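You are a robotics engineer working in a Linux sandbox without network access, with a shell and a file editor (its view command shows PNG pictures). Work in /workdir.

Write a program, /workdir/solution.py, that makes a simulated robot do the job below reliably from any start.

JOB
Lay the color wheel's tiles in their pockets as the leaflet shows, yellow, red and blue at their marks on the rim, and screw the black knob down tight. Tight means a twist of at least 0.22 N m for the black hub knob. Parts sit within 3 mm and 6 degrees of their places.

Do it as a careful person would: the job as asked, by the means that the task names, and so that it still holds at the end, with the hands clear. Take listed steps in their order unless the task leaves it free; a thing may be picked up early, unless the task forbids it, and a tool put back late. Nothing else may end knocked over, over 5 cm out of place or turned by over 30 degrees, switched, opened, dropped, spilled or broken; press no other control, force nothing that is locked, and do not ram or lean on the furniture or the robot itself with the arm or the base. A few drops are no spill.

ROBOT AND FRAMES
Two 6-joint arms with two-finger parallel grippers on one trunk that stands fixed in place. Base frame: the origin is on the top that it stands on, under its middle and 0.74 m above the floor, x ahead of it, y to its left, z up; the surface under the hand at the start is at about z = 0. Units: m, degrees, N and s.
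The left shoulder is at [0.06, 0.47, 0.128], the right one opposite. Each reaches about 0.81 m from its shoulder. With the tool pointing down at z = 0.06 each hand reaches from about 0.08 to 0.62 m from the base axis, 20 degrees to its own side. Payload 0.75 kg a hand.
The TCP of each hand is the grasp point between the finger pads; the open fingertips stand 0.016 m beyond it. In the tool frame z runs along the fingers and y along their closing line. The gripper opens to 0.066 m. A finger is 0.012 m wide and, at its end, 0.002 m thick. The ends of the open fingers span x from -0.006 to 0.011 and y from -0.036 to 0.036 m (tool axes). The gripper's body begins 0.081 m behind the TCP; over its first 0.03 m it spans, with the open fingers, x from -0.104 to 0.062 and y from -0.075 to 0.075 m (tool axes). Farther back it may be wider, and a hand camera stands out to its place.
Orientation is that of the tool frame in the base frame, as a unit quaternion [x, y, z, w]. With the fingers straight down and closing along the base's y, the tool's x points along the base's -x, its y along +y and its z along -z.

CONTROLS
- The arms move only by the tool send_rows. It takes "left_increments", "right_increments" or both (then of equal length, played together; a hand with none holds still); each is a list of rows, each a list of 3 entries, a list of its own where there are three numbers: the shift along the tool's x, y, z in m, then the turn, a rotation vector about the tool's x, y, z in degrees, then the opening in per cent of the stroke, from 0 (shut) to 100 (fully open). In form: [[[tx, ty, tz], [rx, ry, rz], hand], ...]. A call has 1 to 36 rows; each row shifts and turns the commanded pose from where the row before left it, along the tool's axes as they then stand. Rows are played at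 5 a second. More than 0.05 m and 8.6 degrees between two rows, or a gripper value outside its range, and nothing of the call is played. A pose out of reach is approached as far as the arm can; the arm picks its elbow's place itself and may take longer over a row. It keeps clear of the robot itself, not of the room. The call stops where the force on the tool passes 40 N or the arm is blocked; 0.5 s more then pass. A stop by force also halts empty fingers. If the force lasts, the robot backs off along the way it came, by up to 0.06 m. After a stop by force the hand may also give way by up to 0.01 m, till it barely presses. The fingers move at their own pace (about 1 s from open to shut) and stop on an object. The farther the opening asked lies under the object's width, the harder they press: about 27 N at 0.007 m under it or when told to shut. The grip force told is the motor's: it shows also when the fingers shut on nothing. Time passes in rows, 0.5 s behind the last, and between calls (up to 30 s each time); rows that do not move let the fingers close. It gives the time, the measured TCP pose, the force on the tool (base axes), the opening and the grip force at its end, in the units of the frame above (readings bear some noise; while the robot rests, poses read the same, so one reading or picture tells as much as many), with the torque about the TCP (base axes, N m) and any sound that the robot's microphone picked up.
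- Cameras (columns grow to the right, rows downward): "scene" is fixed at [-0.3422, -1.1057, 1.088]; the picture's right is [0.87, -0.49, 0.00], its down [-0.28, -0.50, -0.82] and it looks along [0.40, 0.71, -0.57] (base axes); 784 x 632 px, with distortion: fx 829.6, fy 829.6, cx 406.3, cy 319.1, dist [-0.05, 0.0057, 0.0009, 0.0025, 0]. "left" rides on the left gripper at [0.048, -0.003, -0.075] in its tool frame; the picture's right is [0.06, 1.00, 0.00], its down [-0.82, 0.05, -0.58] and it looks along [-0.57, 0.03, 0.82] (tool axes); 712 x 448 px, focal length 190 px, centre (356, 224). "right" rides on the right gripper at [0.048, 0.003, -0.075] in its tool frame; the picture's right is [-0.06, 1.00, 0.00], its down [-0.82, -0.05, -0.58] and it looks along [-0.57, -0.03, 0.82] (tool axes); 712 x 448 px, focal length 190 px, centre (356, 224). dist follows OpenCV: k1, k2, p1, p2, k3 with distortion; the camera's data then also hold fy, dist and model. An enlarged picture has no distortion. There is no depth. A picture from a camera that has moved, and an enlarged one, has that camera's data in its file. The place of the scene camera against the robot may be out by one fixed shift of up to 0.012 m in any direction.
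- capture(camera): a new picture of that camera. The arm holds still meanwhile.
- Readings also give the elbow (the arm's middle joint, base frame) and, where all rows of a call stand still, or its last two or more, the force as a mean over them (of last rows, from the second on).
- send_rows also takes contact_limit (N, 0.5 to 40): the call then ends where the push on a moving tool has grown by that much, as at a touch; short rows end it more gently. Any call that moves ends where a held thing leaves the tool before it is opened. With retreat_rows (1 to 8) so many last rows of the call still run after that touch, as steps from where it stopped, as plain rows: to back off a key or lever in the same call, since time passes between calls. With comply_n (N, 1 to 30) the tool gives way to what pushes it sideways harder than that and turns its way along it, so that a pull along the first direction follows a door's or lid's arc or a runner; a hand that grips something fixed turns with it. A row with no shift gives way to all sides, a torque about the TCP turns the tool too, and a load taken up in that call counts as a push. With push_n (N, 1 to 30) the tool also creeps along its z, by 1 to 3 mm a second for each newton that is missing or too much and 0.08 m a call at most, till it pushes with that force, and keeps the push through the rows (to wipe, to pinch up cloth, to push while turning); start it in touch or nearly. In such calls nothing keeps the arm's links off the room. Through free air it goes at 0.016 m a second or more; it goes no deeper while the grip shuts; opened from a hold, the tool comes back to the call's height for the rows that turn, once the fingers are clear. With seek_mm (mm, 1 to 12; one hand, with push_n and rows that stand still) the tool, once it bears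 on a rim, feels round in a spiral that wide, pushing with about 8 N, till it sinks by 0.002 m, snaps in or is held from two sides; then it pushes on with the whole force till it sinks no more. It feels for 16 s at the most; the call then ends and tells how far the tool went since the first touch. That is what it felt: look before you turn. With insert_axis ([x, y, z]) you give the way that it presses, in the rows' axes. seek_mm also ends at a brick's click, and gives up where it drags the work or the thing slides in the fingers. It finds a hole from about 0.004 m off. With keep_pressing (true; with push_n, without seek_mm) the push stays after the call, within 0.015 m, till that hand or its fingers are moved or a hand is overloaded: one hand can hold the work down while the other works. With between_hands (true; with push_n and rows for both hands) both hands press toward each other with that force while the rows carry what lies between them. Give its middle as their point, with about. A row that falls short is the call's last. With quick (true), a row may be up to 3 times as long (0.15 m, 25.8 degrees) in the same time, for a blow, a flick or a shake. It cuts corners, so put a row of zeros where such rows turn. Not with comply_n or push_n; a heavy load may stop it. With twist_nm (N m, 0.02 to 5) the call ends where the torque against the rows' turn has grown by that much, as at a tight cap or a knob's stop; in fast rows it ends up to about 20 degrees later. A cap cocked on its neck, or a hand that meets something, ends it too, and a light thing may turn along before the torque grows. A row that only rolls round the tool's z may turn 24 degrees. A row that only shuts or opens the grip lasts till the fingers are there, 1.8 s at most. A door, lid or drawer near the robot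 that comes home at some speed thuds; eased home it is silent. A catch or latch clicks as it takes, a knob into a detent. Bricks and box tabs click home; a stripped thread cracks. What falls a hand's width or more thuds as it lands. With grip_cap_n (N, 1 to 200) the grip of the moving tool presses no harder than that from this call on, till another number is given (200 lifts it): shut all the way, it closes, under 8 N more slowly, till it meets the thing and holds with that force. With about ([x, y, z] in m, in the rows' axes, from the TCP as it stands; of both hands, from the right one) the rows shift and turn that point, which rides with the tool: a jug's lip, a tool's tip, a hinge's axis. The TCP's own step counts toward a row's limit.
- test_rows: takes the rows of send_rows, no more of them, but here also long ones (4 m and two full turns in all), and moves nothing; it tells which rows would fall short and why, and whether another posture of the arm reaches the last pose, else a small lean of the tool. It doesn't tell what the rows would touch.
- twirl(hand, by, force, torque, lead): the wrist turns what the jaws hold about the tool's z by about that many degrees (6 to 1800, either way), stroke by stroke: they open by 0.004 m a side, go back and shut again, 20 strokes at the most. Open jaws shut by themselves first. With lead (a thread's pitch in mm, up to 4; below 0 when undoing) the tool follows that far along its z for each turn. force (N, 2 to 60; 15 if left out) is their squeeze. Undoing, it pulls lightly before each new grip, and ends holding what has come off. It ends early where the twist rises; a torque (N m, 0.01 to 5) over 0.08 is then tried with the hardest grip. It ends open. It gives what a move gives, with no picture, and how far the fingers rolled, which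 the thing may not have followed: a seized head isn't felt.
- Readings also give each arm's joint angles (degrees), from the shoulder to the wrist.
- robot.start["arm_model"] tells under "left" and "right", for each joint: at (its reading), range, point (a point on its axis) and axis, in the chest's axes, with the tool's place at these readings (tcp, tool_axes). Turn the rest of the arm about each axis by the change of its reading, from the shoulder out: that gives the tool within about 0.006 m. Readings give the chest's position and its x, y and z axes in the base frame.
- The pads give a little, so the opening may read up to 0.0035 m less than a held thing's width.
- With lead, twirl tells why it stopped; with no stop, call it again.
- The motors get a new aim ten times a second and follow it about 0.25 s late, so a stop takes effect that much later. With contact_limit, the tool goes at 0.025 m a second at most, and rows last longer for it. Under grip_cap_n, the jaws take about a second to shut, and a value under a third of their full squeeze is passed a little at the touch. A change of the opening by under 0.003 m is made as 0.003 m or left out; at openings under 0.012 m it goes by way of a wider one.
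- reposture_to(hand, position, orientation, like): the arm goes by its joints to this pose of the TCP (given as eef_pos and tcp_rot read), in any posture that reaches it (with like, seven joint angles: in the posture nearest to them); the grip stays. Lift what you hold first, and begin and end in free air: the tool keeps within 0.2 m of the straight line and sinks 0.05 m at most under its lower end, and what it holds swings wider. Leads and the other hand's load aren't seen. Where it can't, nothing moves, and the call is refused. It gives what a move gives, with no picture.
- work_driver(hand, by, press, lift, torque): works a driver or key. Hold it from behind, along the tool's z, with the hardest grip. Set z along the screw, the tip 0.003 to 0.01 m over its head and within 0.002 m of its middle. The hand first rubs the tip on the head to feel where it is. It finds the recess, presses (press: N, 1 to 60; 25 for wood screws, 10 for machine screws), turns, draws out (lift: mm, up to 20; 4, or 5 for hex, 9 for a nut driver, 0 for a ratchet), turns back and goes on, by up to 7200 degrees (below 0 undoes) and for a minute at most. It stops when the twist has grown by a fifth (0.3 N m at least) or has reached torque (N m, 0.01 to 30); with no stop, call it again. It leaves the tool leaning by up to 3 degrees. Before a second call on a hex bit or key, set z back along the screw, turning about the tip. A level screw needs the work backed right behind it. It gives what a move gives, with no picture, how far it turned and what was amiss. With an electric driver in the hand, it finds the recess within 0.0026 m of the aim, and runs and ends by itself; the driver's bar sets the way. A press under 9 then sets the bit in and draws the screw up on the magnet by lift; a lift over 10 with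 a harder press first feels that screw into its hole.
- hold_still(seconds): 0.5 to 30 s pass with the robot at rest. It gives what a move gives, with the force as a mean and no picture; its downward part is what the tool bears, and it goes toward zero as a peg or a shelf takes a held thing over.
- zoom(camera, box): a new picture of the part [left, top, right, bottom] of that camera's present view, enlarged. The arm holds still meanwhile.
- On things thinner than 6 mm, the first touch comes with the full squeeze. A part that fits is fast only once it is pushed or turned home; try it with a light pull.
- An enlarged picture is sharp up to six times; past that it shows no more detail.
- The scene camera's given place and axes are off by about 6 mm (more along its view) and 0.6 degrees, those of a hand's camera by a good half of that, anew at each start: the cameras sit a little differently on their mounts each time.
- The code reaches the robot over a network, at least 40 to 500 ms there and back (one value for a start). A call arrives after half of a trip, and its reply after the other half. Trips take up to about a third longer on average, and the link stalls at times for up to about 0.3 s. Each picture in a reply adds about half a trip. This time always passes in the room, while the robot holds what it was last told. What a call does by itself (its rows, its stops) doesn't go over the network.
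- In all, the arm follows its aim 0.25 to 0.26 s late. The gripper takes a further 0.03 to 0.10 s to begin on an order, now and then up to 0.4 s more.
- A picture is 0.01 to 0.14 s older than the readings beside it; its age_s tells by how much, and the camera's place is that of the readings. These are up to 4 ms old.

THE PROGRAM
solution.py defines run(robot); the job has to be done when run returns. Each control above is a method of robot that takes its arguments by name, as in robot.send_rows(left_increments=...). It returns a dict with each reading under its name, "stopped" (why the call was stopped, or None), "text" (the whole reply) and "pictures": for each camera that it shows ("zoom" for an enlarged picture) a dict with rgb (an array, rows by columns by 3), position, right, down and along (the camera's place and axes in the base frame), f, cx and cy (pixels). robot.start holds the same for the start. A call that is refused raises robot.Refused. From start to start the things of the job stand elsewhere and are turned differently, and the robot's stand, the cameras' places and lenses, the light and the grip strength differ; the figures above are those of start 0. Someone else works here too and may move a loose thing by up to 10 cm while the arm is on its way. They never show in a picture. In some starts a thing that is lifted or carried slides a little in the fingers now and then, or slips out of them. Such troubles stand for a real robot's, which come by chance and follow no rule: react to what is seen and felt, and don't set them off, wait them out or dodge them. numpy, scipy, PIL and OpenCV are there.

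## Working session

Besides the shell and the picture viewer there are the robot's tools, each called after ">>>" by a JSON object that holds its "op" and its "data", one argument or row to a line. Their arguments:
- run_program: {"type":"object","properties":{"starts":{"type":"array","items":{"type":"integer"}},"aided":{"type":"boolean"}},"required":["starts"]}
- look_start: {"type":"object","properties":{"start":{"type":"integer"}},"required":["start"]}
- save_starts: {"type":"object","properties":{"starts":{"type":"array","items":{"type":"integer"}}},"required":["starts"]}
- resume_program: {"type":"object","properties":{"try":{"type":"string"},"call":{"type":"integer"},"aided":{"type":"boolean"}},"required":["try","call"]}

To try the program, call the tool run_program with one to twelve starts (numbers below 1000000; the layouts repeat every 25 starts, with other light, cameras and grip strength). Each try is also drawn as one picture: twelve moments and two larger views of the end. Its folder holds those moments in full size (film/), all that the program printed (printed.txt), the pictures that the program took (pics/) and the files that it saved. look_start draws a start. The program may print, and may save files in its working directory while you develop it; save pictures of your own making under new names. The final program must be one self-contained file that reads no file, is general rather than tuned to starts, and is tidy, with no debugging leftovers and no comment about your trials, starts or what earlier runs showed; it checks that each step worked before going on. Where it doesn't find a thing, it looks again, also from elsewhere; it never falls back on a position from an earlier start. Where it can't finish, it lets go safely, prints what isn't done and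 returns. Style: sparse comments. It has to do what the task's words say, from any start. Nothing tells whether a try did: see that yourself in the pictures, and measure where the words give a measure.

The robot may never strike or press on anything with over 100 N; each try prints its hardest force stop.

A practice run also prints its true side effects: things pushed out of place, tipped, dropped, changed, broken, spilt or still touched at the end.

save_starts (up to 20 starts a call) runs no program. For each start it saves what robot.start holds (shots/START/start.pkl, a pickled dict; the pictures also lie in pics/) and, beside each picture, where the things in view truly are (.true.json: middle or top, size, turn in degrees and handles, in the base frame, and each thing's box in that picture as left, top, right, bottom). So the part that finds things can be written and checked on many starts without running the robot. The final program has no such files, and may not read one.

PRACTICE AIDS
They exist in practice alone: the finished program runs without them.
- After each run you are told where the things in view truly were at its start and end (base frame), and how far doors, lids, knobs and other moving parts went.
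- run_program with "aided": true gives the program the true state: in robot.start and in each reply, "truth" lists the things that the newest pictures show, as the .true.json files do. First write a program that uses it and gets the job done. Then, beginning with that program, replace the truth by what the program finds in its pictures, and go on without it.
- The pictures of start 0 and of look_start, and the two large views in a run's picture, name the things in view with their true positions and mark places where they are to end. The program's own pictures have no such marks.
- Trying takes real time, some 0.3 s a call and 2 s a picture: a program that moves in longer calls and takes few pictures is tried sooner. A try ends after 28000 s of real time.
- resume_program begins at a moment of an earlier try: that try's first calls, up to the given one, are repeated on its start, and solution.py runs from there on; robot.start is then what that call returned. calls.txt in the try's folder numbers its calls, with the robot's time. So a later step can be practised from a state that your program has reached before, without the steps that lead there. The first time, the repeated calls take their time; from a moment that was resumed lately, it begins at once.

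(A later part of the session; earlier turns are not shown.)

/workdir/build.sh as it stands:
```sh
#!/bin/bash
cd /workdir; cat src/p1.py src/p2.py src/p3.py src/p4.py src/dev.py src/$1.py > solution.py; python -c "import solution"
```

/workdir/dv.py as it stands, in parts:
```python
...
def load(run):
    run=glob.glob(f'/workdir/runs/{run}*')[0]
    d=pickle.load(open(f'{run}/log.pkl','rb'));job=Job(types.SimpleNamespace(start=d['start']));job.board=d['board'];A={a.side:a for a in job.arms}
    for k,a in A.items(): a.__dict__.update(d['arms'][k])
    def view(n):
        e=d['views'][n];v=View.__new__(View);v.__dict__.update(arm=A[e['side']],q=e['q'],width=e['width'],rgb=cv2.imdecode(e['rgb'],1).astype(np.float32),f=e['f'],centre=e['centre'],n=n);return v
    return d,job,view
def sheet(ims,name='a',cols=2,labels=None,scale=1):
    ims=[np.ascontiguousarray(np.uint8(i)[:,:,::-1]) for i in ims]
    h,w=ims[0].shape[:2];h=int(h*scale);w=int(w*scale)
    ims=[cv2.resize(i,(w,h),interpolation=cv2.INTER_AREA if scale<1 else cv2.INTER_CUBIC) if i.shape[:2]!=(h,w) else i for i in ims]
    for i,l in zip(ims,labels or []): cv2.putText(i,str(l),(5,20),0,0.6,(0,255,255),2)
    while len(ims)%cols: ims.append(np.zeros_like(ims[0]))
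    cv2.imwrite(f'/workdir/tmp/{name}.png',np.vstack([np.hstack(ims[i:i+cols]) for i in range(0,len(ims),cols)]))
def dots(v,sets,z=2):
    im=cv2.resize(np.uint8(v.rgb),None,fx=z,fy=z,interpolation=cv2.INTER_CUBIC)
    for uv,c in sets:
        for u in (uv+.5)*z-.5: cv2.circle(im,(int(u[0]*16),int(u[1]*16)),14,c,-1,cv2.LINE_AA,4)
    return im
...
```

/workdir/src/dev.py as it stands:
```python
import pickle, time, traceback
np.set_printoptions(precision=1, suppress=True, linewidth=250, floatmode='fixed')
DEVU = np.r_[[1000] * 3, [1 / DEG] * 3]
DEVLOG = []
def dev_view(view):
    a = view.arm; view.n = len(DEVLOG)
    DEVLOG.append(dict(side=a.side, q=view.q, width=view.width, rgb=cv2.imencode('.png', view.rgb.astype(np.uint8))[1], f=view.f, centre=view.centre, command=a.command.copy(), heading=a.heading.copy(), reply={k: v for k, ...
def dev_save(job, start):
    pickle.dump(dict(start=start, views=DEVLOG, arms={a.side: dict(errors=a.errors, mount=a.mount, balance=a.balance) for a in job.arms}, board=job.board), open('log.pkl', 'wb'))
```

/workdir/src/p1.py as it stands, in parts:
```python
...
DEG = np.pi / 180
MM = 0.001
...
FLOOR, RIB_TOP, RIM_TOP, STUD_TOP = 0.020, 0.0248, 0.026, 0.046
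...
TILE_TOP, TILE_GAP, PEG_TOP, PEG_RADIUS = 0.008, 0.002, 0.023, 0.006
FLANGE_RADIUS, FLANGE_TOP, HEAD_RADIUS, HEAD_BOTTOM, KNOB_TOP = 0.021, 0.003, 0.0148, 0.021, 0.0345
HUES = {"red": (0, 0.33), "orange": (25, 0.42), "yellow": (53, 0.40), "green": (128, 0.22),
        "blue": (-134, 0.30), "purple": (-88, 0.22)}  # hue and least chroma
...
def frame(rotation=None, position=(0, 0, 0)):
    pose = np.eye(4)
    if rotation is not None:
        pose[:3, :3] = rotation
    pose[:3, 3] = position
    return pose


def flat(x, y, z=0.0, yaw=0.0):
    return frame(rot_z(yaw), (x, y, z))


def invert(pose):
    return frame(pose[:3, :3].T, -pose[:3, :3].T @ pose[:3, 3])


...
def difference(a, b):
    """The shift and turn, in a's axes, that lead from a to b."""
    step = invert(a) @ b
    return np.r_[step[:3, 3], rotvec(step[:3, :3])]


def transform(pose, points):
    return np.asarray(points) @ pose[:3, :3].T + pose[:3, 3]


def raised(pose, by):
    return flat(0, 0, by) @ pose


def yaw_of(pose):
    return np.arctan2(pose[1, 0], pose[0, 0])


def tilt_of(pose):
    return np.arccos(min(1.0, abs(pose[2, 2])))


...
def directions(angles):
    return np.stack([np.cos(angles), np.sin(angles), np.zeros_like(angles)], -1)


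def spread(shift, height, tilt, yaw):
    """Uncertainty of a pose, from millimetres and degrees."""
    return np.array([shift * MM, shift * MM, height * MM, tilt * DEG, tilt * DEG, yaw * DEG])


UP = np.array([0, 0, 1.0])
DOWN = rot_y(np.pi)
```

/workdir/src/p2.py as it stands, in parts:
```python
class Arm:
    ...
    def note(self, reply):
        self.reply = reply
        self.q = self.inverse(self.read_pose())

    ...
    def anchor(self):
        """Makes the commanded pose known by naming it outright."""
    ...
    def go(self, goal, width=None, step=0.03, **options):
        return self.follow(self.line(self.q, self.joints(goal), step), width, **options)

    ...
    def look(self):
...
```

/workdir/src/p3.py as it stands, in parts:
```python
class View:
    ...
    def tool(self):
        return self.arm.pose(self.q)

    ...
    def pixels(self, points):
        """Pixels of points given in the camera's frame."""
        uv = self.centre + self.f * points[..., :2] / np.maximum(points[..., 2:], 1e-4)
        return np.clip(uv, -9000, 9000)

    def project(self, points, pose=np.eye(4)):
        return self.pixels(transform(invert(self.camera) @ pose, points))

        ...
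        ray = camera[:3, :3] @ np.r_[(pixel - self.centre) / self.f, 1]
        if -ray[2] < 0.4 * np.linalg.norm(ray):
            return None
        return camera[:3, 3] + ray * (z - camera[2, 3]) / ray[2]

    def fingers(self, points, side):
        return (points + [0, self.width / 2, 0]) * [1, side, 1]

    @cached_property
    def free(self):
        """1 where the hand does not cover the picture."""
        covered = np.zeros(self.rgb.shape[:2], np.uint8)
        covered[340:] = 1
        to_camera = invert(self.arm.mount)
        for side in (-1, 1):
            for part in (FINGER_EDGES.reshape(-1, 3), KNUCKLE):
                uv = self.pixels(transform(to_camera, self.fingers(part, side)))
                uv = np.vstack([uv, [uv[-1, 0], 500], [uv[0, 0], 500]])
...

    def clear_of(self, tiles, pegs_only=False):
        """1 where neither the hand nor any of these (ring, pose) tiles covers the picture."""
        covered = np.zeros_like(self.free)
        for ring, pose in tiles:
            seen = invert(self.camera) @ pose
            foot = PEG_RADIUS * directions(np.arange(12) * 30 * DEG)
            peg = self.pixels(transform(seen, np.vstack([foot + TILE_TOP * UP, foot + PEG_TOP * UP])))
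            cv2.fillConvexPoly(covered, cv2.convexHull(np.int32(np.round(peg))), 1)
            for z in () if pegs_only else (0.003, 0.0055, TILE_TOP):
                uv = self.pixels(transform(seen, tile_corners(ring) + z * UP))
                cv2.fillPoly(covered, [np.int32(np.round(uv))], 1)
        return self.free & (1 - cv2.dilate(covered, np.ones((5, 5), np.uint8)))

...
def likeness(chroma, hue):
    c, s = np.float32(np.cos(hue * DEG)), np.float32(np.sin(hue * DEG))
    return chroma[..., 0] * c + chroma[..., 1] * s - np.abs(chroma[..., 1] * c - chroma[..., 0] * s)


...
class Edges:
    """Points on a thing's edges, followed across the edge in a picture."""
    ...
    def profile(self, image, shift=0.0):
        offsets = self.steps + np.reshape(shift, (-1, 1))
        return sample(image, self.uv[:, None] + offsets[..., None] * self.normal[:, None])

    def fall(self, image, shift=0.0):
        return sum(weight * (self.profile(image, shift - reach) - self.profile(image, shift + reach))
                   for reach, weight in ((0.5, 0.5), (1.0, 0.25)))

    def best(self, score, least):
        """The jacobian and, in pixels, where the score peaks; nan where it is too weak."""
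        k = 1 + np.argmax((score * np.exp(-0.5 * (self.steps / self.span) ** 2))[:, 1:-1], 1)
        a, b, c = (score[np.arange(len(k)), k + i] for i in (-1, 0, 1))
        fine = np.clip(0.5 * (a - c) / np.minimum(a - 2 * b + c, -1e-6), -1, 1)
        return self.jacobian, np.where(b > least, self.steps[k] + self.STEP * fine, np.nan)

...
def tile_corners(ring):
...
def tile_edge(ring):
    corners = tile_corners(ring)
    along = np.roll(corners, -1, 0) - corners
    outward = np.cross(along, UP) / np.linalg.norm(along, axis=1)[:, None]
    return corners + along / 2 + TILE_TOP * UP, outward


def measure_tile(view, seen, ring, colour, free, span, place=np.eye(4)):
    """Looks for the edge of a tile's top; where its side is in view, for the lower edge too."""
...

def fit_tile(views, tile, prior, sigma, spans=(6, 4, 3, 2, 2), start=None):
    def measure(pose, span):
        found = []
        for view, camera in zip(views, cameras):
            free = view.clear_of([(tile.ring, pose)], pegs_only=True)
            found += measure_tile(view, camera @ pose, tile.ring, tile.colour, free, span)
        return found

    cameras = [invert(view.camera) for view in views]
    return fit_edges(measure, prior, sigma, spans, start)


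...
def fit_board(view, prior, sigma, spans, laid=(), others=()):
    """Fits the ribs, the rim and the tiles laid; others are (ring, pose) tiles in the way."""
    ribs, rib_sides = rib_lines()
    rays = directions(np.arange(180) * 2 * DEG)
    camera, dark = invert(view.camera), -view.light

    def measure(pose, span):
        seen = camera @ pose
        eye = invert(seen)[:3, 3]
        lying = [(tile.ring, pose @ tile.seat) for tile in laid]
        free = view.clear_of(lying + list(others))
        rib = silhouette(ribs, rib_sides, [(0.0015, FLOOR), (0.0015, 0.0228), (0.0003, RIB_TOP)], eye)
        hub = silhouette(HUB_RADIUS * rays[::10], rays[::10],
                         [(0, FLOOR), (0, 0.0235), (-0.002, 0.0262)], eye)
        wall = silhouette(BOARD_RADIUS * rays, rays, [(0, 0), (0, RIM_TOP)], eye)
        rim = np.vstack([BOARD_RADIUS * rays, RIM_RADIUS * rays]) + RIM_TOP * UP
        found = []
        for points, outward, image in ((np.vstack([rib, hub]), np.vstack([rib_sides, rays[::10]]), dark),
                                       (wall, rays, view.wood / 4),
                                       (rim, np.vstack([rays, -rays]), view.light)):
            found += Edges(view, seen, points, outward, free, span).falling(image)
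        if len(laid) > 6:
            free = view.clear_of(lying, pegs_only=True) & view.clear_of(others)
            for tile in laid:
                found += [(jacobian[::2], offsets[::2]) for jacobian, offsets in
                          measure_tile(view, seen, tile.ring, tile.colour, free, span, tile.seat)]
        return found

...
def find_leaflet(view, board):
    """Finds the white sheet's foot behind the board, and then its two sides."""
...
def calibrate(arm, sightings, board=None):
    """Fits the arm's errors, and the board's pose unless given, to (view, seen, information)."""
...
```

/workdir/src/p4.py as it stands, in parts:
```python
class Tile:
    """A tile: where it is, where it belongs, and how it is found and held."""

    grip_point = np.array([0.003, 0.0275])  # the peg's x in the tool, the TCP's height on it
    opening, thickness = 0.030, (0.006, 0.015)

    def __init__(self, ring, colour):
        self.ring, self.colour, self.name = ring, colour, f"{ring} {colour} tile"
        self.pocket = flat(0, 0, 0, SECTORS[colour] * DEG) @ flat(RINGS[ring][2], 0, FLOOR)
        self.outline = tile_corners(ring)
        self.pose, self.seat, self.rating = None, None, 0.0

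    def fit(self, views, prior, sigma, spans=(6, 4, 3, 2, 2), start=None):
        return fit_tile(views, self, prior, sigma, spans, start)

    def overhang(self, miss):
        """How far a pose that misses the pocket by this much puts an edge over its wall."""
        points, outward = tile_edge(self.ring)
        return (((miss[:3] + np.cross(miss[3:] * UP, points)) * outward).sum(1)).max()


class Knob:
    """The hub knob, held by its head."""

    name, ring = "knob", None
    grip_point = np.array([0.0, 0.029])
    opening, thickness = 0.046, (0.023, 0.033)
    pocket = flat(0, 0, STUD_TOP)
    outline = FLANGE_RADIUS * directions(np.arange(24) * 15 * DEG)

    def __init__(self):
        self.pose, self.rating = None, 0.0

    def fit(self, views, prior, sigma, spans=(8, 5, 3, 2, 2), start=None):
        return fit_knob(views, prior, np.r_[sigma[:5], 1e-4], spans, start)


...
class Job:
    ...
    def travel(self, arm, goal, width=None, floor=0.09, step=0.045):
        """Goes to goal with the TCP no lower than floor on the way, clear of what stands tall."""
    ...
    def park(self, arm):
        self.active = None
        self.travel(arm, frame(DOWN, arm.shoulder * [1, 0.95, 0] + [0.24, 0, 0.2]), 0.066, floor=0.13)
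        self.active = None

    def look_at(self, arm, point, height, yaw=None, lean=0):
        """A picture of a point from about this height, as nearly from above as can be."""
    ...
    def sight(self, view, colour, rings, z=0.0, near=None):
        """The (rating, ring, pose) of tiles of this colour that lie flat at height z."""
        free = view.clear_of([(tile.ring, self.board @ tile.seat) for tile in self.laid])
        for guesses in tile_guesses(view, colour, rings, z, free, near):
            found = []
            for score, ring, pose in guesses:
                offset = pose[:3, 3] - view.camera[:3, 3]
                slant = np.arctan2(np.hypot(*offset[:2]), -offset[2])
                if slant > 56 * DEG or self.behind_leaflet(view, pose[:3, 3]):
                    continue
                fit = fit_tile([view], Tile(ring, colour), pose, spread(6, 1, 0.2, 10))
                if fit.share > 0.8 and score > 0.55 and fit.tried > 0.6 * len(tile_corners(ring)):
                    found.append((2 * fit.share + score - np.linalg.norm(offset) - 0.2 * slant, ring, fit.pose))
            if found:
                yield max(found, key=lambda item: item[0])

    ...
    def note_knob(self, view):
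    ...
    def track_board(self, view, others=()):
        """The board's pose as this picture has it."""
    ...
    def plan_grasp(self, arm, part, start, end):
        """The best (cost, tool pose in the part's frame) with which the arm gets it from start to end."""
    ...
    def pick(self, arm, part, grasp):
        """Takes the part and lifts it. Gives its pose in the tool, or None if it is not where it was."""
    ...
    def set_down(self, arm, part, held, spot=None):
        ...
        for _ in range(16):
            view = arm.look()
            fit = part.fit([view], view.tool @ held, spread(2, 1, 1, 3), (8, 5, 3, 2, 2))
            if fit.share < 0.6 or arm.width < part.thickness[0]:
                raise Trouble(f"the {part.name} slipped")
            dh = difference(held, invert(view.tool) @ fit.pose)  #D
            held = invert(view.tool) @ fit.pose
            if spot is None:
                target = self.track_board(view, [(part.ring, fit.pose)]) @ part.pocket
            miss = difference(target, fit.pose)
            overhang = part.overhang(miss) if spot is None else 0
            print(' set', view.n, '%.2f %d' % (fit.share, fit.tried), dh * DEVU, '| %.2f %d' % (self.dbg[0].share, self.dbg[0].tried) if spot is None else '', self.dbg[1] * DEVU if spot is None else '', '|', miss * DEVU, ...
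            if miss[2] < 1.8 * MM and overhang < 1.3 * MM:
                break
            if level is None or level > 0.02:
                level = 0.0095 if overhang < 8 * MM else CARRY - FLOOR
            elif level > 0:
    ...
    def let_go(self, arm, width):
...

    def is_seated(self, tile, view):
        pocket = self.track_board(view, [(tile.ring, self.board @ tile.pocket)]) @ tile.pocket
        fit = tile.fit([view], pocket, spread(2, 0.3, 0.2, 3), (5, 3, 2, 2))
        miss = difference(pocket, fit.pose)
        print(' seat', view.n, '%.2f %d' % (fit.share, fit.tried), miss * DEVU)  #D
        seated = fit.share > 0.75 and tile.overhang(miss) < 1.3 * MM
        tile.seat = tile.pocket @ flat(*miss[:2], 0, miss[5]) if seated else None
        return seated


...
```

View /workdir/tmp/a.png

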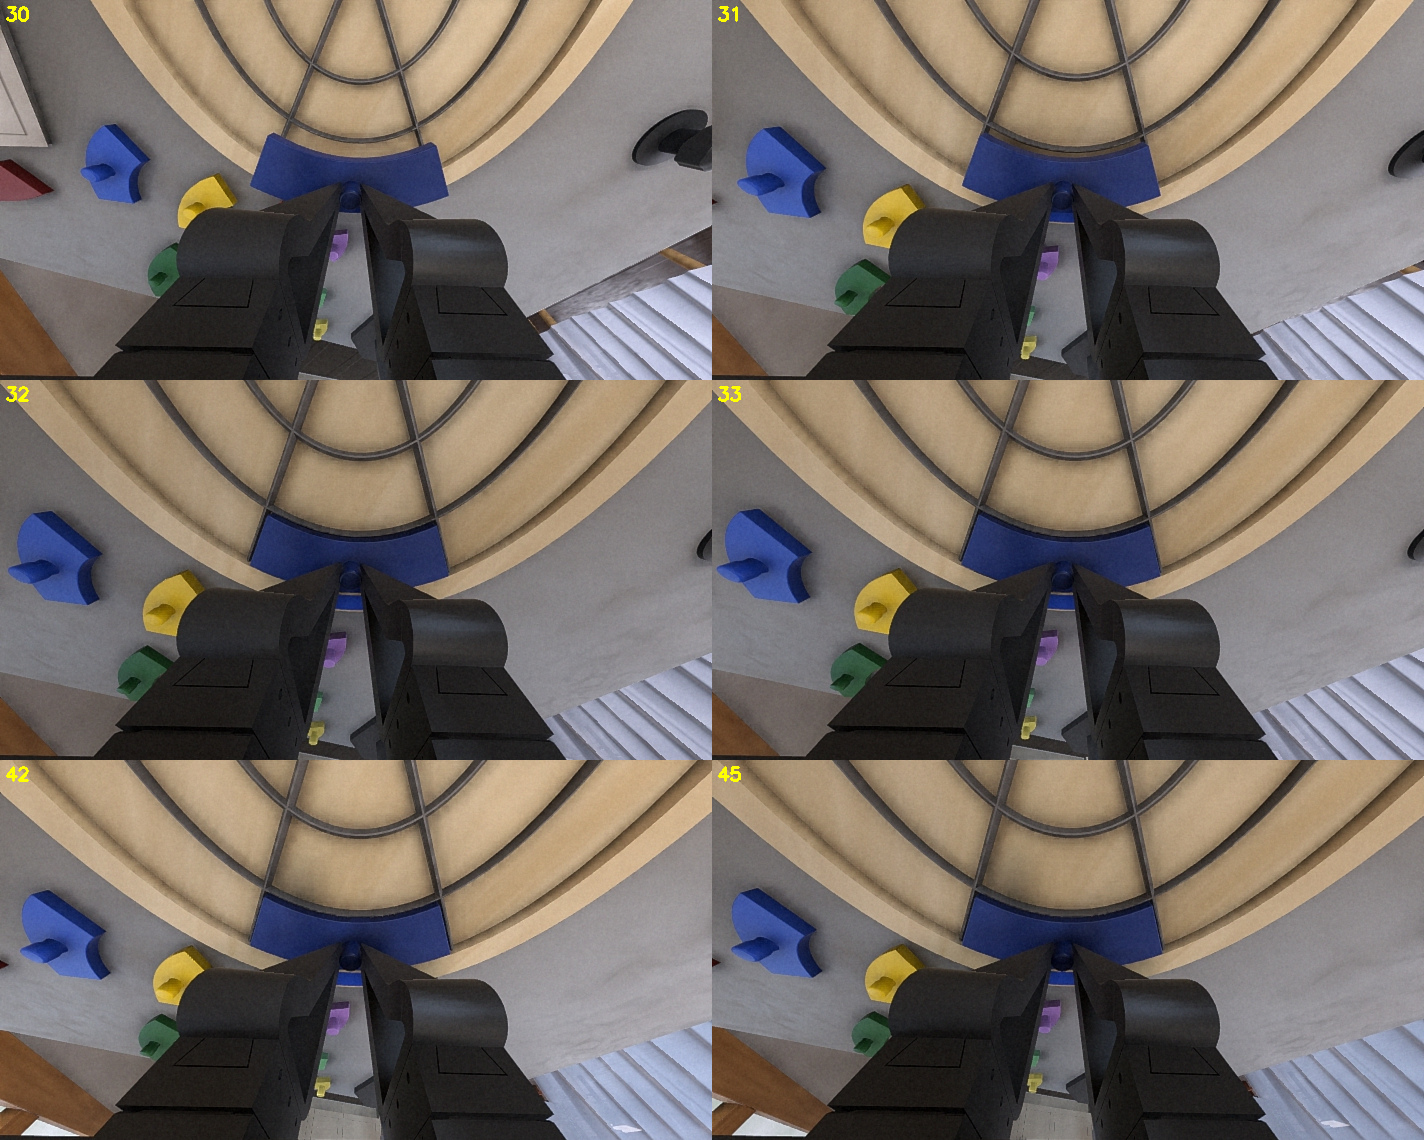

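View /workdir/start0/pics/000_scene.png

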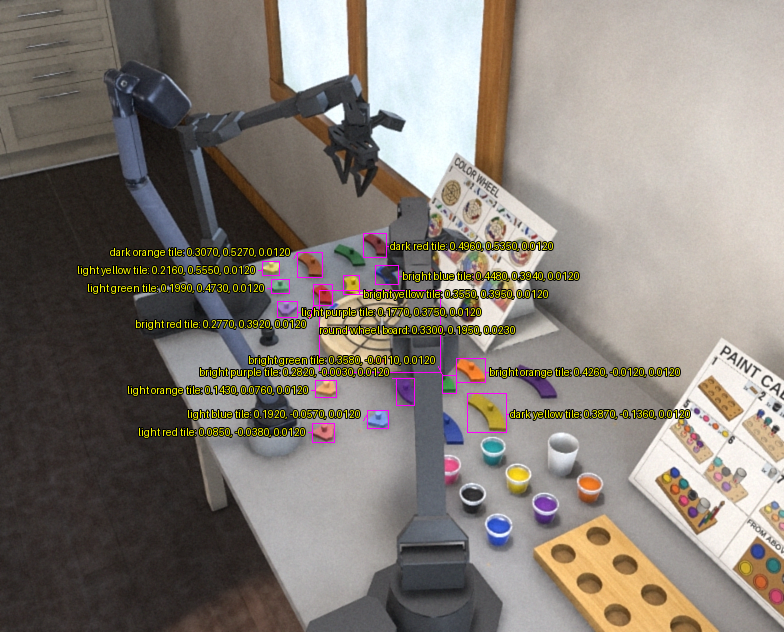

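```bash
cd /workdir && cat > e1.py <<'E'
from dv import *
d,job,view=load('012');t=job.tiles[0]
ims=[]
for n in (31,32,42):
    v=view(n);b=job.track_board(v,[(t.ring,job.board@t.pocket)]);p=b@t.pocket
    if n==31:p=fit_tile([v],t,raised(p,.009),spread(2,1,1,3)).pose
    c=tile_corners(t.ring)
    im=dots(v,[(v.project(c+TILE_TOP*UP,p),(255,255,0)),(v.project(c,p),(255,0,0))],6)
    ims.append(im[120*6:230*6,240*6:460*6])
sheet(ims,cols=1)
E
python e1.py
```

```text
(no output)
```

View /workdir/tmp/a.png

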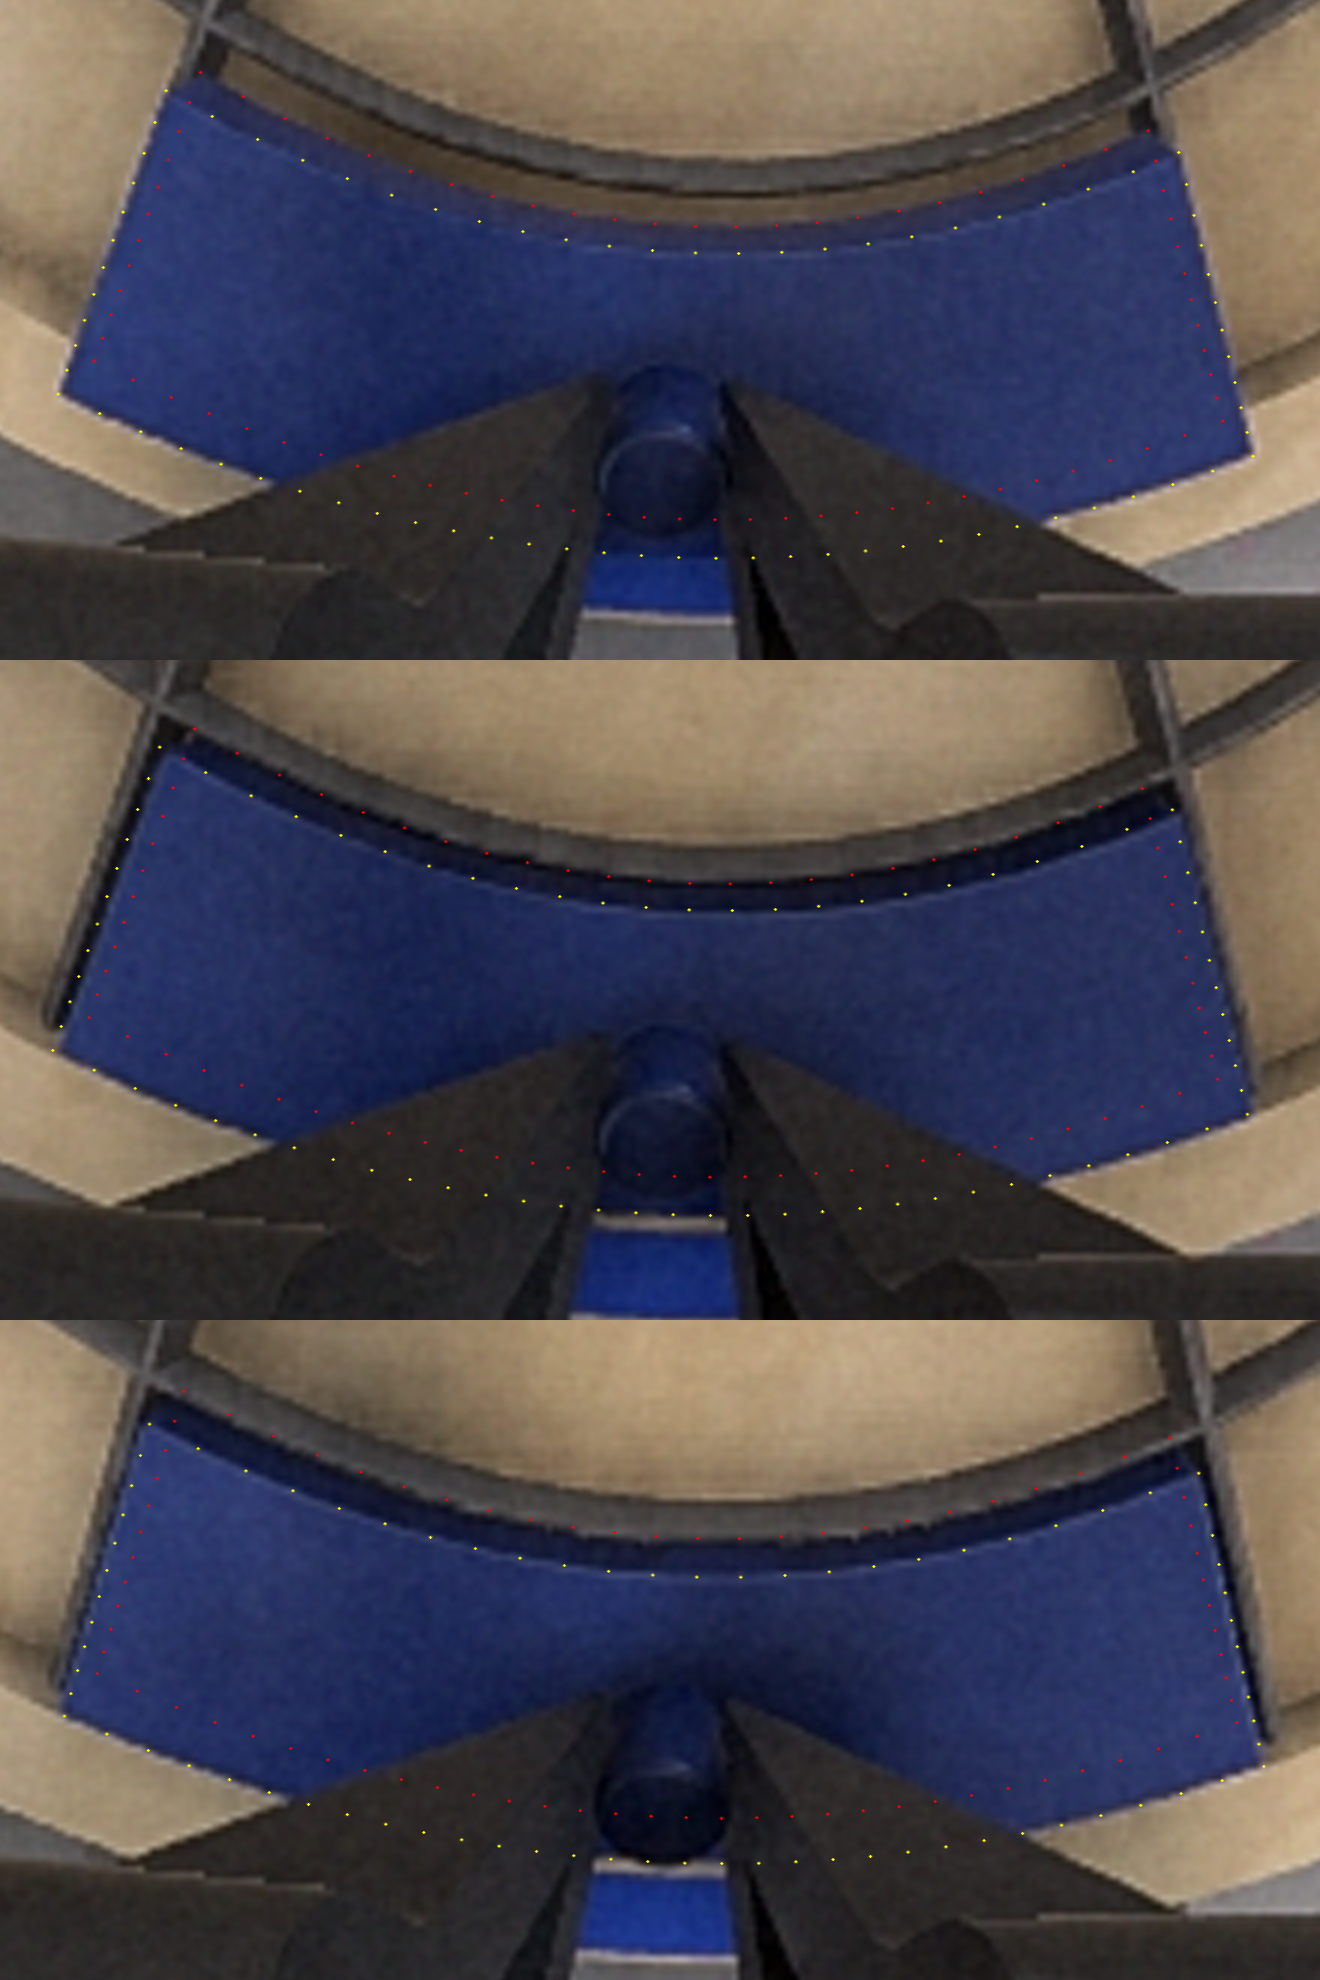

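```bash
cd /workdir && python - <<'E'
import re
s=open('src/p3.py').read()
s=s.replace('''def fit_tile(views, tile, prior, sigma, spans=(6, 4, 3, 2, 2), start=None):
    def measure(pose, span):
        found = []
        for view, camera in zip(views, cameras):
            free = view.clear_of([(tile.ring, pose)], pegs_only=True)
            found += measure_tile(view, camera @ pose, tile.ring, tile.colour, free, span)
        return found
''','''def measure_top(view, seen, ring, colour, free, span, place=np.eye(4)):
    """Looks for the edge of a tile's top alone, as a pocket hides most of its side."""
    points, outward = tile_edge(ring)
    edges = Edges(view, seen, transform(place, points), outward @ place[:3, :3].T, free, span)
    if not len(edges.uv):
        return []
    face = np.median(edges.profile(view.rgb, -span - 3)[:, len(edges.steps) // 2], axis=0)
    level = np.linalg.norm(face) + 20
    unlike = np.linalg.norm(edges.profile(view.rgb, -2.0) - face, axis=2) / level
    hue, least = HUES[colour]
    inside = np.clip(likeness(edges.profile(view.chroma, -2.5), hue) / least, 0, 1)
    contrast = np.sqrt(np.linalg.norm(edges.fall(view.rgb), axis=2) / level)
    return [edges.best(contrast * inside / (1 + (unlike / 0.25) ** 2), 0.12)]


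def fit_tile(views, tile, prior, sigma, spans=(6, 4, 3, 2, 2), start=None, sunk=False):
    def measure(pose, span):
        found = []
        for view, camera in zip(views, cameras):
            free = view.clear_of([(tile.ring, pose)], pegs_only=True)
            found += (measure_top if sunk else measure_tile)(
                view, camera @ pose, tile.ring, tile.colour, free, span)
        return found
''')
s=s.replace("measure_tile(view, seen, tile.ring, tile.colour, free, span, tile.seat)]","measure_top(view, seen, tile.ring, tile.colour, free, span, tile.seat)]")
open('src/p3.py','w').write(s)
E
cat > e1.py <<'E'
from dv import *
d,job,view=load('012');t=job.tiles[0]
v=view(30);held=invert(v.tool)@fit_tile([v],t,raised(job.board@t.pocket,.0377),spread(2,1,1,3)).pose
for n in range(30,46):
    v=view(n);b=job.track_board(v,[(t.ring,v.tool@held)]);p=b@t.pocket
    f=fit_tile([v],t,v.tool@held,spread(1.5,1,1.5,3),(5,3,2,2),sunk=True)
    g=fit_tile([v],t,v.tool@held,spread(3,3,4,3),(5,3,2,2),sunk=True)
    print(n,difference(p,v.tool@held)*DEVU,'%.2f'%f.share,difference(p,f.pose)*DEVU,'%.2f'%g.share,difference(p,g.pose)*DEVU)
E
python e1.py
```

```text
30 [-0.3  0.2 37.7 -0.1  0.6  0.0] 0.70 [-0.7  0.8 37.1 -1.6 -2.3 -1.7] 0.82 [-0.7  0.7 37.5 -3.0 -9.1 -0.1]
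31 [ 0.5 -0.1  9.3  0.1  0.3  0.5] 1.00 [ 0.4 -0.2  9.1  0.0  0.4  0.4] 1.00 [ 0.4 -0.2  9.1  0.0  0.5  0.4]
32 [ 0.2  0.6  0.3 -0.1 -0.1  0.1] 0.98 [-0.3  0.9  0.9 -0.3  0.8  0.0] 0.98 [-0.4  0.9  0.9 -0.3  0.9  0.0]
33 [ 0.4  0.5  0.1  0.1 -1.6  0.3] 0.98 [-0.5  0.7  0.9 -0.4  0.2 -0.1] 0.98 [-0.5  0.8  0.9 -0.5  0.4 -0.1]
34 [ 0.5  0.5  0.1  0.5 -2.6  0.6] 0.98 [-0.6  0.6  1.0 -0.2 -0.2  0.1] 0.98 [-0.7  0.7  1.0 -0.3  0.2  0.1]
35 [ 1.4  0.6  4.2  1.0 -4.4  0.9] 0.98 [ 0.4  0.5  4.4  0.5 -1.4  0.1] 1.00 [ 0.3  0.5  4.3  0.4 -0.9  0.1]
36 [ 0.7  0.2  0.5  0.8 -4.3  1.0] 1.00 [-0.3  0.0  0.7  0.1 -1.1  0.1] 1.00 [-0.3  0.0  0.6 -0.0 -0.5  0.1]
37 [ 1.1 -0.1  0.0  0.1 -5.2  0.8] 1.00 [-0.3 -0.1  0.5  0.0 -0.9 -0.1] 1.00 [-0.4 -0.1  0.4 -0.0 -0.2 -0.1]
38 [ 0.9 -0.4 -0.0 -0.9 -4.5 -0.8] 1.00 [-0.3 -0.1  0.4 -0.2 -0.5 -0.2] 1.00 [-0.4 -0.1  0.4 -0.2  0.0 -0.2]
39 [ 4.5  2.2 10.6 -0.6 -3.9 -0.6] 0.98 [ 3.3  2.2 10.9 -0.4  0.5  0.3] 0.98 [ 3.2  2.2 10.8 -0.3  1.2  0.4]
40 [ 2.2 -1.1  9.3 -0.6 -5.1 -0.6] 1.00 [ 0.8 -0.7  9.7 -0.6 -0.3  0.2] 1.00 [ 0.5 -0.6  9.7 -0.6  0.5  0.3]
41 [ 1.3 -0.3  0.0  0.0 -6.0 -0.6] 1.00 [-0.3 -0.2  0.5  0.1 -0.7 -0.1] 1.00 [-0.4 -0.2  0.4  0.1 -0.1 -0.1]
42 [ 1.7 -0.4  0.0 -0.4 -7.6 -0.8] 1.00 [-0.3 -0.2  0.5 -0.0 -1.0 -0.0] 1.00 [-0.4 -0.2  0.4  0.1  0.1 -0.0]
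43 [ 3.6  0.9  7.7 -1.5 -7.7 -3.1] 1.00 [ 1.6  1.1  8.3 -1.5 -1.0 -2.2] 1.00 [ 1.2  1.2  8.3 -1.4  0.4 -2.1]
44 [ 1.6  1.4  8.6 -0.4 -8.9 -1.5] 1.00 [-0.2  1.4  9.0 -0.2 -2.5 -0.4] 1.00 [-0.4  1.4  8.8 -0.1 -1.2 -0.3]
45 [ 2.1  0.1 -0.0 -0.5 -8.8 -0.7] 0.93 [-0.1  0.3  0.7 -0.5 -1.8  0.0] 1.00 [-0.4  0.2  0.3 -0.0  0.3  0.0]
```

```bash
cd /workdir && cat > e1.py <<'E'
from dv import *
d,job,view=load('012')
ims=[]
for n in range(len(d['views'])):
    v=view(n);c=v.project(np.array([[.087,.098,.018]]))[0];dist=np.linalg.norm(v.camera[:3,3]-[.087,.098,.018])
    if 40<c[0]<670 and 30<c[1]<300 and dist<.33:
        ims.append((dist,n,cv2.resize(np.clip(cv2.getRectSubPix(v.rgb,(90,90),tuple(map(float,c)))*2.2,0,255),(450,450),interpolation=cv2.INTER_CUBIC)))
ims.sort(key=lambda x:x[0]);print([(round(a,2),b) for a,b,_ in ims])
sheet([i[2] for i in ims[:6]],cols=3,labels=[i[1] for i in ims[:6]])
E
python e1.py; grep -h -A12 -i '"name": "[a-z ]*knob' shots/3/pics/*left*.true.json | tr -d ' \n' | head -c 800; ls runs/*/ | head -40; ls tmp
```

```text
[(np.float64(0.28), 15)]
runs/002_start1/:
pics

runs/004_start7/:
calls.txt
film
film.png
pics
printed.txt
solution.py

runs/005_start7/:
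calls.txt
film
film.png
log.pkl
pics
printed.txt
solution.py

runs/006_start3/:
calls.txt
film
film.png
log.pkl
pics
printed.txt
solution.py

runs/006_start7/:
calls.txt
film
film.png
log.pkl
pics
printed.txt
solution.py

runs/007_start7/:
calls.txt
D.pkl
G.pkl
V.pkl
a.png
b.png
c.png
combos.pkl
fing.pkl
res.pkl
rows.pkl
sheet_left_0.png
sheet_left_18.png
sheet_left_9.png
sheet_right_0.png
sheet_right_18.png
sheet_right_9.png
sheet_scene_0.png
sheet_scene_18.png
sheet_scene_9.png
```

View /workdir/tmp/a.png

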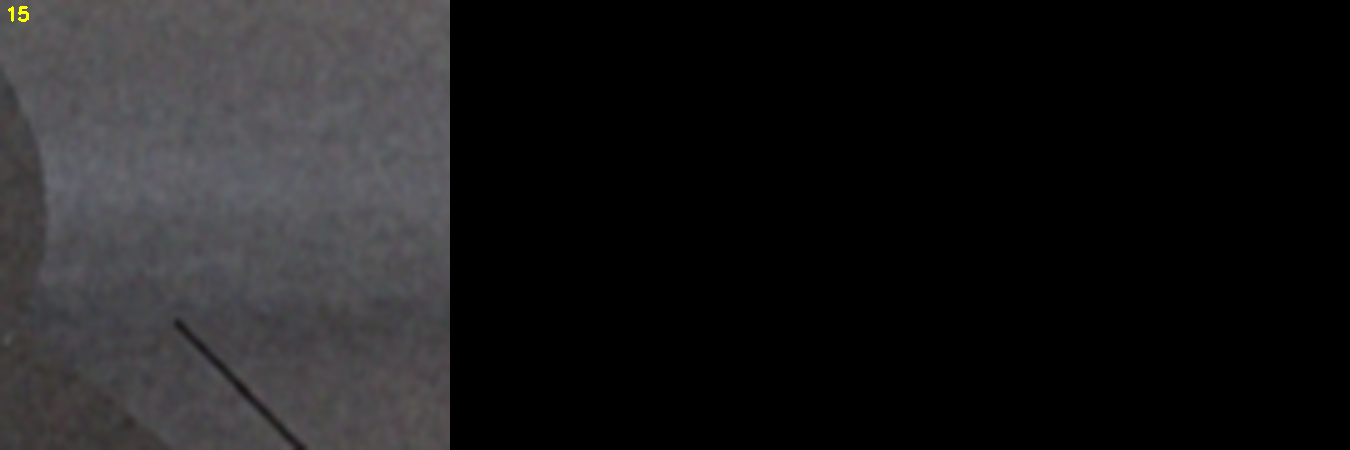

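```bash
cd /workdir && python - <<'E'
s=open('src/p3.py').read()
a=s.index('    def clear_of(');b=s.index('    @cached_property\n    def light')
s=s[:a]+'''    def clear_of(self, parts, pegs_only=False):
        """1 where neither the hand nor any of these (part, pose) pairs covers the picture."""
        covered, to_camera = np.zeros_like(self.free), invert(self.camera)
        for part, pose in parts:
            seen = to_camera @ pose
            handle = np.int32(np.round(self.pixels(transform(seen, part.handle))))
            cv2.fillConvexPoly(covered, cv2.convexHull(handle), 1)
            for z in () if pegs_only else part.layers:
                uv = self.pixels(transform(seen, part.outline + z * UP))
                cv2.fillPoly(covered, [np.int32(np.round(uv))], 1)
        return self.free & (1 - cv2.dilate(covered, np.ones((5, 5), np.uint8)))

'''+s[b:]
s=s.replace("view.clear_of([(tile.ring, pose)], pegs_only=True)","view.clear_of([(tile, pose)], pegs_only=True)")
s=s.replace("lying = [(tile.ring, pose @ tile.seat) for tile in laid]","lying = [(tile, pose @ tile.seat) for tile in laid]")
s=s.replace("others are (ring, pose) tiles in the way","others are (part, pose) pairs in the way")
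open('src/p3.py','w').write(s)
s=open('src/p1.py').read()
s=s.replace('''def spread(shift''','''def circles(radius, heights, count=12):
    ring = radius * directions(np.arange(count) * 2 * np.pi / count)
    return np.vstack([ring + [0, 0, z] for z in heights])


def spread(shift''')
open('src/p1.py','w').write(s)
s=open('src/p4.py').read()
s=s.replace('''    opening, thickness = 0.030, (0.006, 0.015)
''','''    opening, thickness = 0.030, (0.006, 0.015)
    handle, layers = circles(PEG_RADIUS, (TILE_TOP, PEG_TOP)), (0.003, 0.0055, TILE_TOP)
''')
s=s.replace('''    def fit(self, views, prior, sigma, spans=(6, 4, 3, 2, 2), start=None):
        return fit_tile(views, self, prior, sigma, spans, start)
''','''    def fit(self, views, prior, sigma, spans=(6, 4, 3, 2, 2), start=None, sunk=False):
        return fit_tile(views, self, prior, sigma, spans, start, sunk)
''')
s=s.replace('''    name, ring = "knob", None
    grip_point = np.array([0.0, 0.029])''','''    name = "knob"
    grip_point = np.array([0.0, 0.034])''')
s=s.replace('''    outline = FLANGE_RADIUS * directions(np.arange(24) * 15 * DEG)
''','''    outline, layers = circles(FLANGE_RADIUS, [0], 24), (0, FLANGE_TOP)
    handle = circles(HEAD_RADIUS, (FLANGE_TOP, KNOB_TOP))
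''')
s=s.replace("view.clear_of([(tile.ring, self.board @ tile.seat) for tile in self.laid])","view.clear_of([(tile, self.board @ tile.seat) for tile in self.laid])")
s=s.replace("[(part.ring, fit.pose)]","[(part, fit.pose)]").replace("[(tile.ring, self.board @ tile.pocket)]","[(tile, self.board @ tile.pocket)]")
open('src/p4.py','w').write(s)
E
cat > src/x3.py <<'E'
def run(robot):
    job = Job(robot); L, R = job.arms; k = job.knob
    try:
        for a in job.arms: a.anchor()
        job.park(R)
        views = job.calibrate(L)
        view = job.look_at(L, job.board[:3, 3] + [0.15, 0, 0], 0.3, 0.0, 15)
        job.leaflet = find_leaflet(view, job.board) or job.leaflet
        for v in (views[0], view): job.note_knob(v)
        if k.pose is None:
            job.note_knob(job.look_at(L, np.array([.15, .2, 0]), .25, 0.0))
        job.note_knob(job.look_at(L, k.pose[:3, 3], .14))
        arm = L
        cost, g = job.plan_grasp(arm, k, k.pose, k.pose)
        print('grasp', cost, yaw_of(g @ frame(DOWN)) / DEG, tilt_of(g) / DEG)
        held = job.pick(arm, k, g)
        print('held', held[:3, 3] / MM)
        facing = np.arctan2(*(job.board[:3, 3] - arm.shoulder)[1::-1])
        yaw = facing - yaw_of(g @ frame(DOWN))
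        target = flat(*job.board[:2, 3], STUD_TOP, yaw)
        goal = raised(target, 0.015) @ invert(held)
        job.travel(arm, goal, floor=goal[2, 3], step=0.03)
        level = .006
        for i in range(8):
            view = arm.look()
            fit = k.fit([view], view.tool @ held, spread(2, 1, 1, 3))
            dh = difference(held, invert(view.tool) @ fit.pose)
            held = invert(view.tool) @ fit.pose
            b = job.track_board(view, [(k, fit.pose)])
            target = flat(*transform(b, STUD_TOP * UP), yaw)
            miss = difference(target, fit.pose)
            print(' set', view.n, '%.2f %d' % (fit.share, fit.tried), dh * DEVU, '| %.2f' % job.dbg[0].share, miss * DEVU, arm.reply['left_force'])
            if level < 0: break
            if i and np.hypot(*miss[:2]) < (0.7 + .1 * i) * MM: level = -.006
            arm.go(raised(target, level) @ invert(held), step=.003, touching=level < 0)
        for i in range(7):
            r = robot.twirl(hand='left', by=1080, force=15, torque=0.3, lead=1.25)
            print(r['stopped'], r['text'].replace('\n', '; ')[:900] if i == 0 or r['stopped'] else r['text'][:250].replace('\n', '; '), [x for x in r if x not in robot.start])
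            arm.note(r); view = arm.look()
            b0 = job.board
            kp = flat(*job.board[:2, 3], (view.tool @ held)[2, 3])
            b = job.track_board(view, [(k, kp)])
            fit = k.fit([view], kp, spread(1, 3, 1, 3))
            print(' tw', view.n, view.q / DEG, difference(b0, b) * DEVU, '%.2f' % fit.share, difference(b, fit.pose) * DEVU, 'tool', (invert(b) @ view.tool)[:3, 3] / MM, arm.width)
            if r['stopped']: break
        arm.command = arm.q.copy(); arm.opening = 70
        job.let_go(arm, .05); arm.look()
        job.park(arm)
    except Exception: traceback.print_exc(file=__import__('sys').stdout)
    dev_save(job, robot.start)
    print('\n' * 3 + '.' * 2400)
E
./build.sh x3
```

```text
(no output)
```

>>> {"op": "run_program", "data": {
  "starts": [3,6]
}}

```text
start 3: the program ran to its end; ended at 275 s after 50 calls; force stops 0; side effects: none; picture: runs/013_start3/film.png
truly, at the start (base frame, m): round wheel board middle [0.356, 0.148, 0.023], turned -94.0 degrees; light yellow tile middle [0.227, 0.515, 0.012], turned 100.0 degrees; light orange tile middle [0.175, -0.012, 0.012], turned -97.0 degrees; light red tile middle [0.089, -0.088, 0.012], turned 86.0 degrees; light purple tile middle [0.286, 0.335, 0.012], turned 98.0 degrees; light blue tile middle [0.286, -0.089, 0.012], turned -101.0 degrees; light green tile middle [0.261, 0.442, 0.012], turned -137.0 degrees; bright yellow tile middle [0.413, 0.354, 0.012], turned -108.0 degrees; bright orange tile middle [0.479, -0.067, 0.012], turned -89.0 degrees; bright red tile middle [0.342, 0.352, 0.012], turned -90.0 degrees; bright purple tile middle [0.361, -0.058, 0.012], turned -80.0 degrees; bright blue tile middle [0.484, 0.352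, 0.012], turned -100.0 degrees; bright green tile middle [0.419, -0.058, 0.012], turned -90.0 degrees; dark yellow tile middle [0.439, -0.203, 0.012], turned -94.0 degrees; dark orange tile middle [0.36, 0.481, 0.012], turned -87.0 degrees; dark red tile middle [0.599, 0.425, 0.012], turned 20.0 degrees
truly, at the end (base frame, m): round wheel board middle [0.356, 0.149, 0.023], turned -94.0 degrees; light yellow tile middle [0.227, 0.515, 0.012], turned 100.0 degrees; light orange tile middle [0.175, -0.012, 0.012], turned -97.0 degrees; light red tile middle [0.089, -0.088, 0.012], turned 86.0 degrees; light purple tile middle [0.286, 0.335, 0.012], turned 98.0 degrees; light blue tile middle [0.286, -0.089, 0.012], turned -101.0 degrees; light green tile middle [0.261, 0.442, 0.012], turned -137.0 degrees; bright yellow tile middle [0.413, 0.354, 0.012], turned -108.0 degrees; bright orange tile middle [0.479, -0.067, 0.012], turned -89.0 degrees; bright red tile middle [0.342, 0.352, 0.012], turned -90.0 degrees; bright purple tile middle [0.361, -0.058, 0.012], turned -80.0 degrees; bright blue tile middle [0.484, 0.352, 0.012], turned -100.0 degrees; bright green tile middle [0.419, -0.058, 0.012], turned -90.0 degrees; dark yellow tile middle [0.439, -0.203, 0.012], turned -94.0 degrees; dark orange tile middle [0.36, 0.481, 0.012], turned -87.0 degrees; dark red tile middle [0.599, 0.425, 0.012], turned 20.0 degrees
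0.4  0.1 -0.0  0.1  0.1 -0.7] 0.12 [-1.3 -0.2  6.6  0.1  0.2  5.0] tool [-1.9 -1.2 39.9] 0.0659



.............................................................................................................................................................................................................................................................................................................................................................................................................................................................................................................................................................................................................................................................................................................................................................................................................................................................................................................................................................................................................................................................................................................................................................................................................................................................................................................................................................................................................................................................................................................................................................................................................................................................................................................................................................................................................................................................................................................................................................................................................................................................................................................................................................................................................................................................................................................................................................................................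...................................................................................................

start 6: the program ran to its end; ended at 230 s after 50 calls; force stops 0; side effects: none; picture: runs/013_start6/film.png
truly, at the start (base frame, m): round wheel board middle [0.403, 0.143, 0.023], turned -91.0 degrees; light yellow tile middle [0.25, 0.515, 0.012], turned -59.0 degrees; light orange tile middle [0.227, 0.088, 0.012], turned -97.0 degrees; light red tile middle [0.19, -0.228, 0.012], turned -96.0 degrees; light purple tile middle [0.133, 0.228, 0.012], turned -40.0 degrees; light blue tile middle [0.255, -0.046, 0.012], turned -89.0 degrees; light green tile middle [0.256, 0.331, 0.012], turned -100.0 degrees; bright yellow tile middle [0.42, 0.343, 0.012], turned -95.0 degrees; bright orange tile middle [0.491, -0.063, 0.012], turned -93.0 degrees; bright red tile middle [0.338, 0.361, 0.012], turned -95.0 degrees; bright purple tile middle [0.337, -0.059, 0.012], turned -85.0 degrees; bright blue tile middle [0.483, 0.355, 0.012], turned -97.0 degrees; bright green tile middle [0.397, -0.058, 0.012], turned -95.0 degrees; dark yellow tile middle [0.447, -0.2, 0.012], turned -86.0 degrees; dark orange tile middle [0.361, 0.486, 0.012], turned -86.0 degrees; dark red tile middle [0.592, 0.414, 0.012], turned 65.0 degrees
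truly, at the end (base frame, m): round wheel board middle [0.401, 0.144, 0.023], turned -90.0 degrees; light yellow tile middle [0.25, 0.515, 0.012], turned -59.0 degrees; light orange tile middle [0.227, 0.088, 0.012], turned -97.0 degrees; light red tile middle [0.19, -0.228, 0.012], turned -96.0 degrees; light purple tile middle [0.133, 0.228, 0.012], turned -40.0 degrees; light blue tile middle [0.255, -0.046, 0.012], turned -89.0 degrees; light green tile middle [0.256, 0.331, 0.012], turned -100.0 degrees; bright yellow tile middle [0.42, 0.343, 0.012], turned -95.0 degrees; bright orange tile middle [0.491, -0.063, 0.012], turned -93.0 degrees; bright red tile middle [0.338, 0.361, 0.012], turned -95.0 degrees; bright purple tile middle [0.337, -0.059, 0.012], turned -85.0 degrees; bright blue tile middle [0.483, 0.355, 0.012], turned -97.0 degrees; bright green tile middle [0.397, -0.058, 0.012], turned -95.0 degrees; dark yellow tile middle [0.447, -0.2, 0.012], turned -86.0 degrees; dark orange tile middle [0.361, 0.486, 0.012], turned -86.0 degrees; dark red tile middle [0.592, 0.414, 0.012], turned 65.0 degrees
0.2 -0.7  0.3 -0.1  0.2 -0.0] 0.65 [-0.6  0.8 35.4 -0.5  0.2  0.0] tool [ 2.8 -2.2 58.7] 0.0271



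................................................................................................................................................................................................................................................................................................................................................................................................................................................................................................................................................................................................................................................................................................................................................................................................................................................................................................................................................................................................................................................................................................................................................................................................................................................................................................................................................................................................................................................................................................................................................................................................................................................................................................................................................................................................................................................................................................................................................................................................................................................................................................................................................................................................................................................................................................................................................................................................................................................................................................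
```

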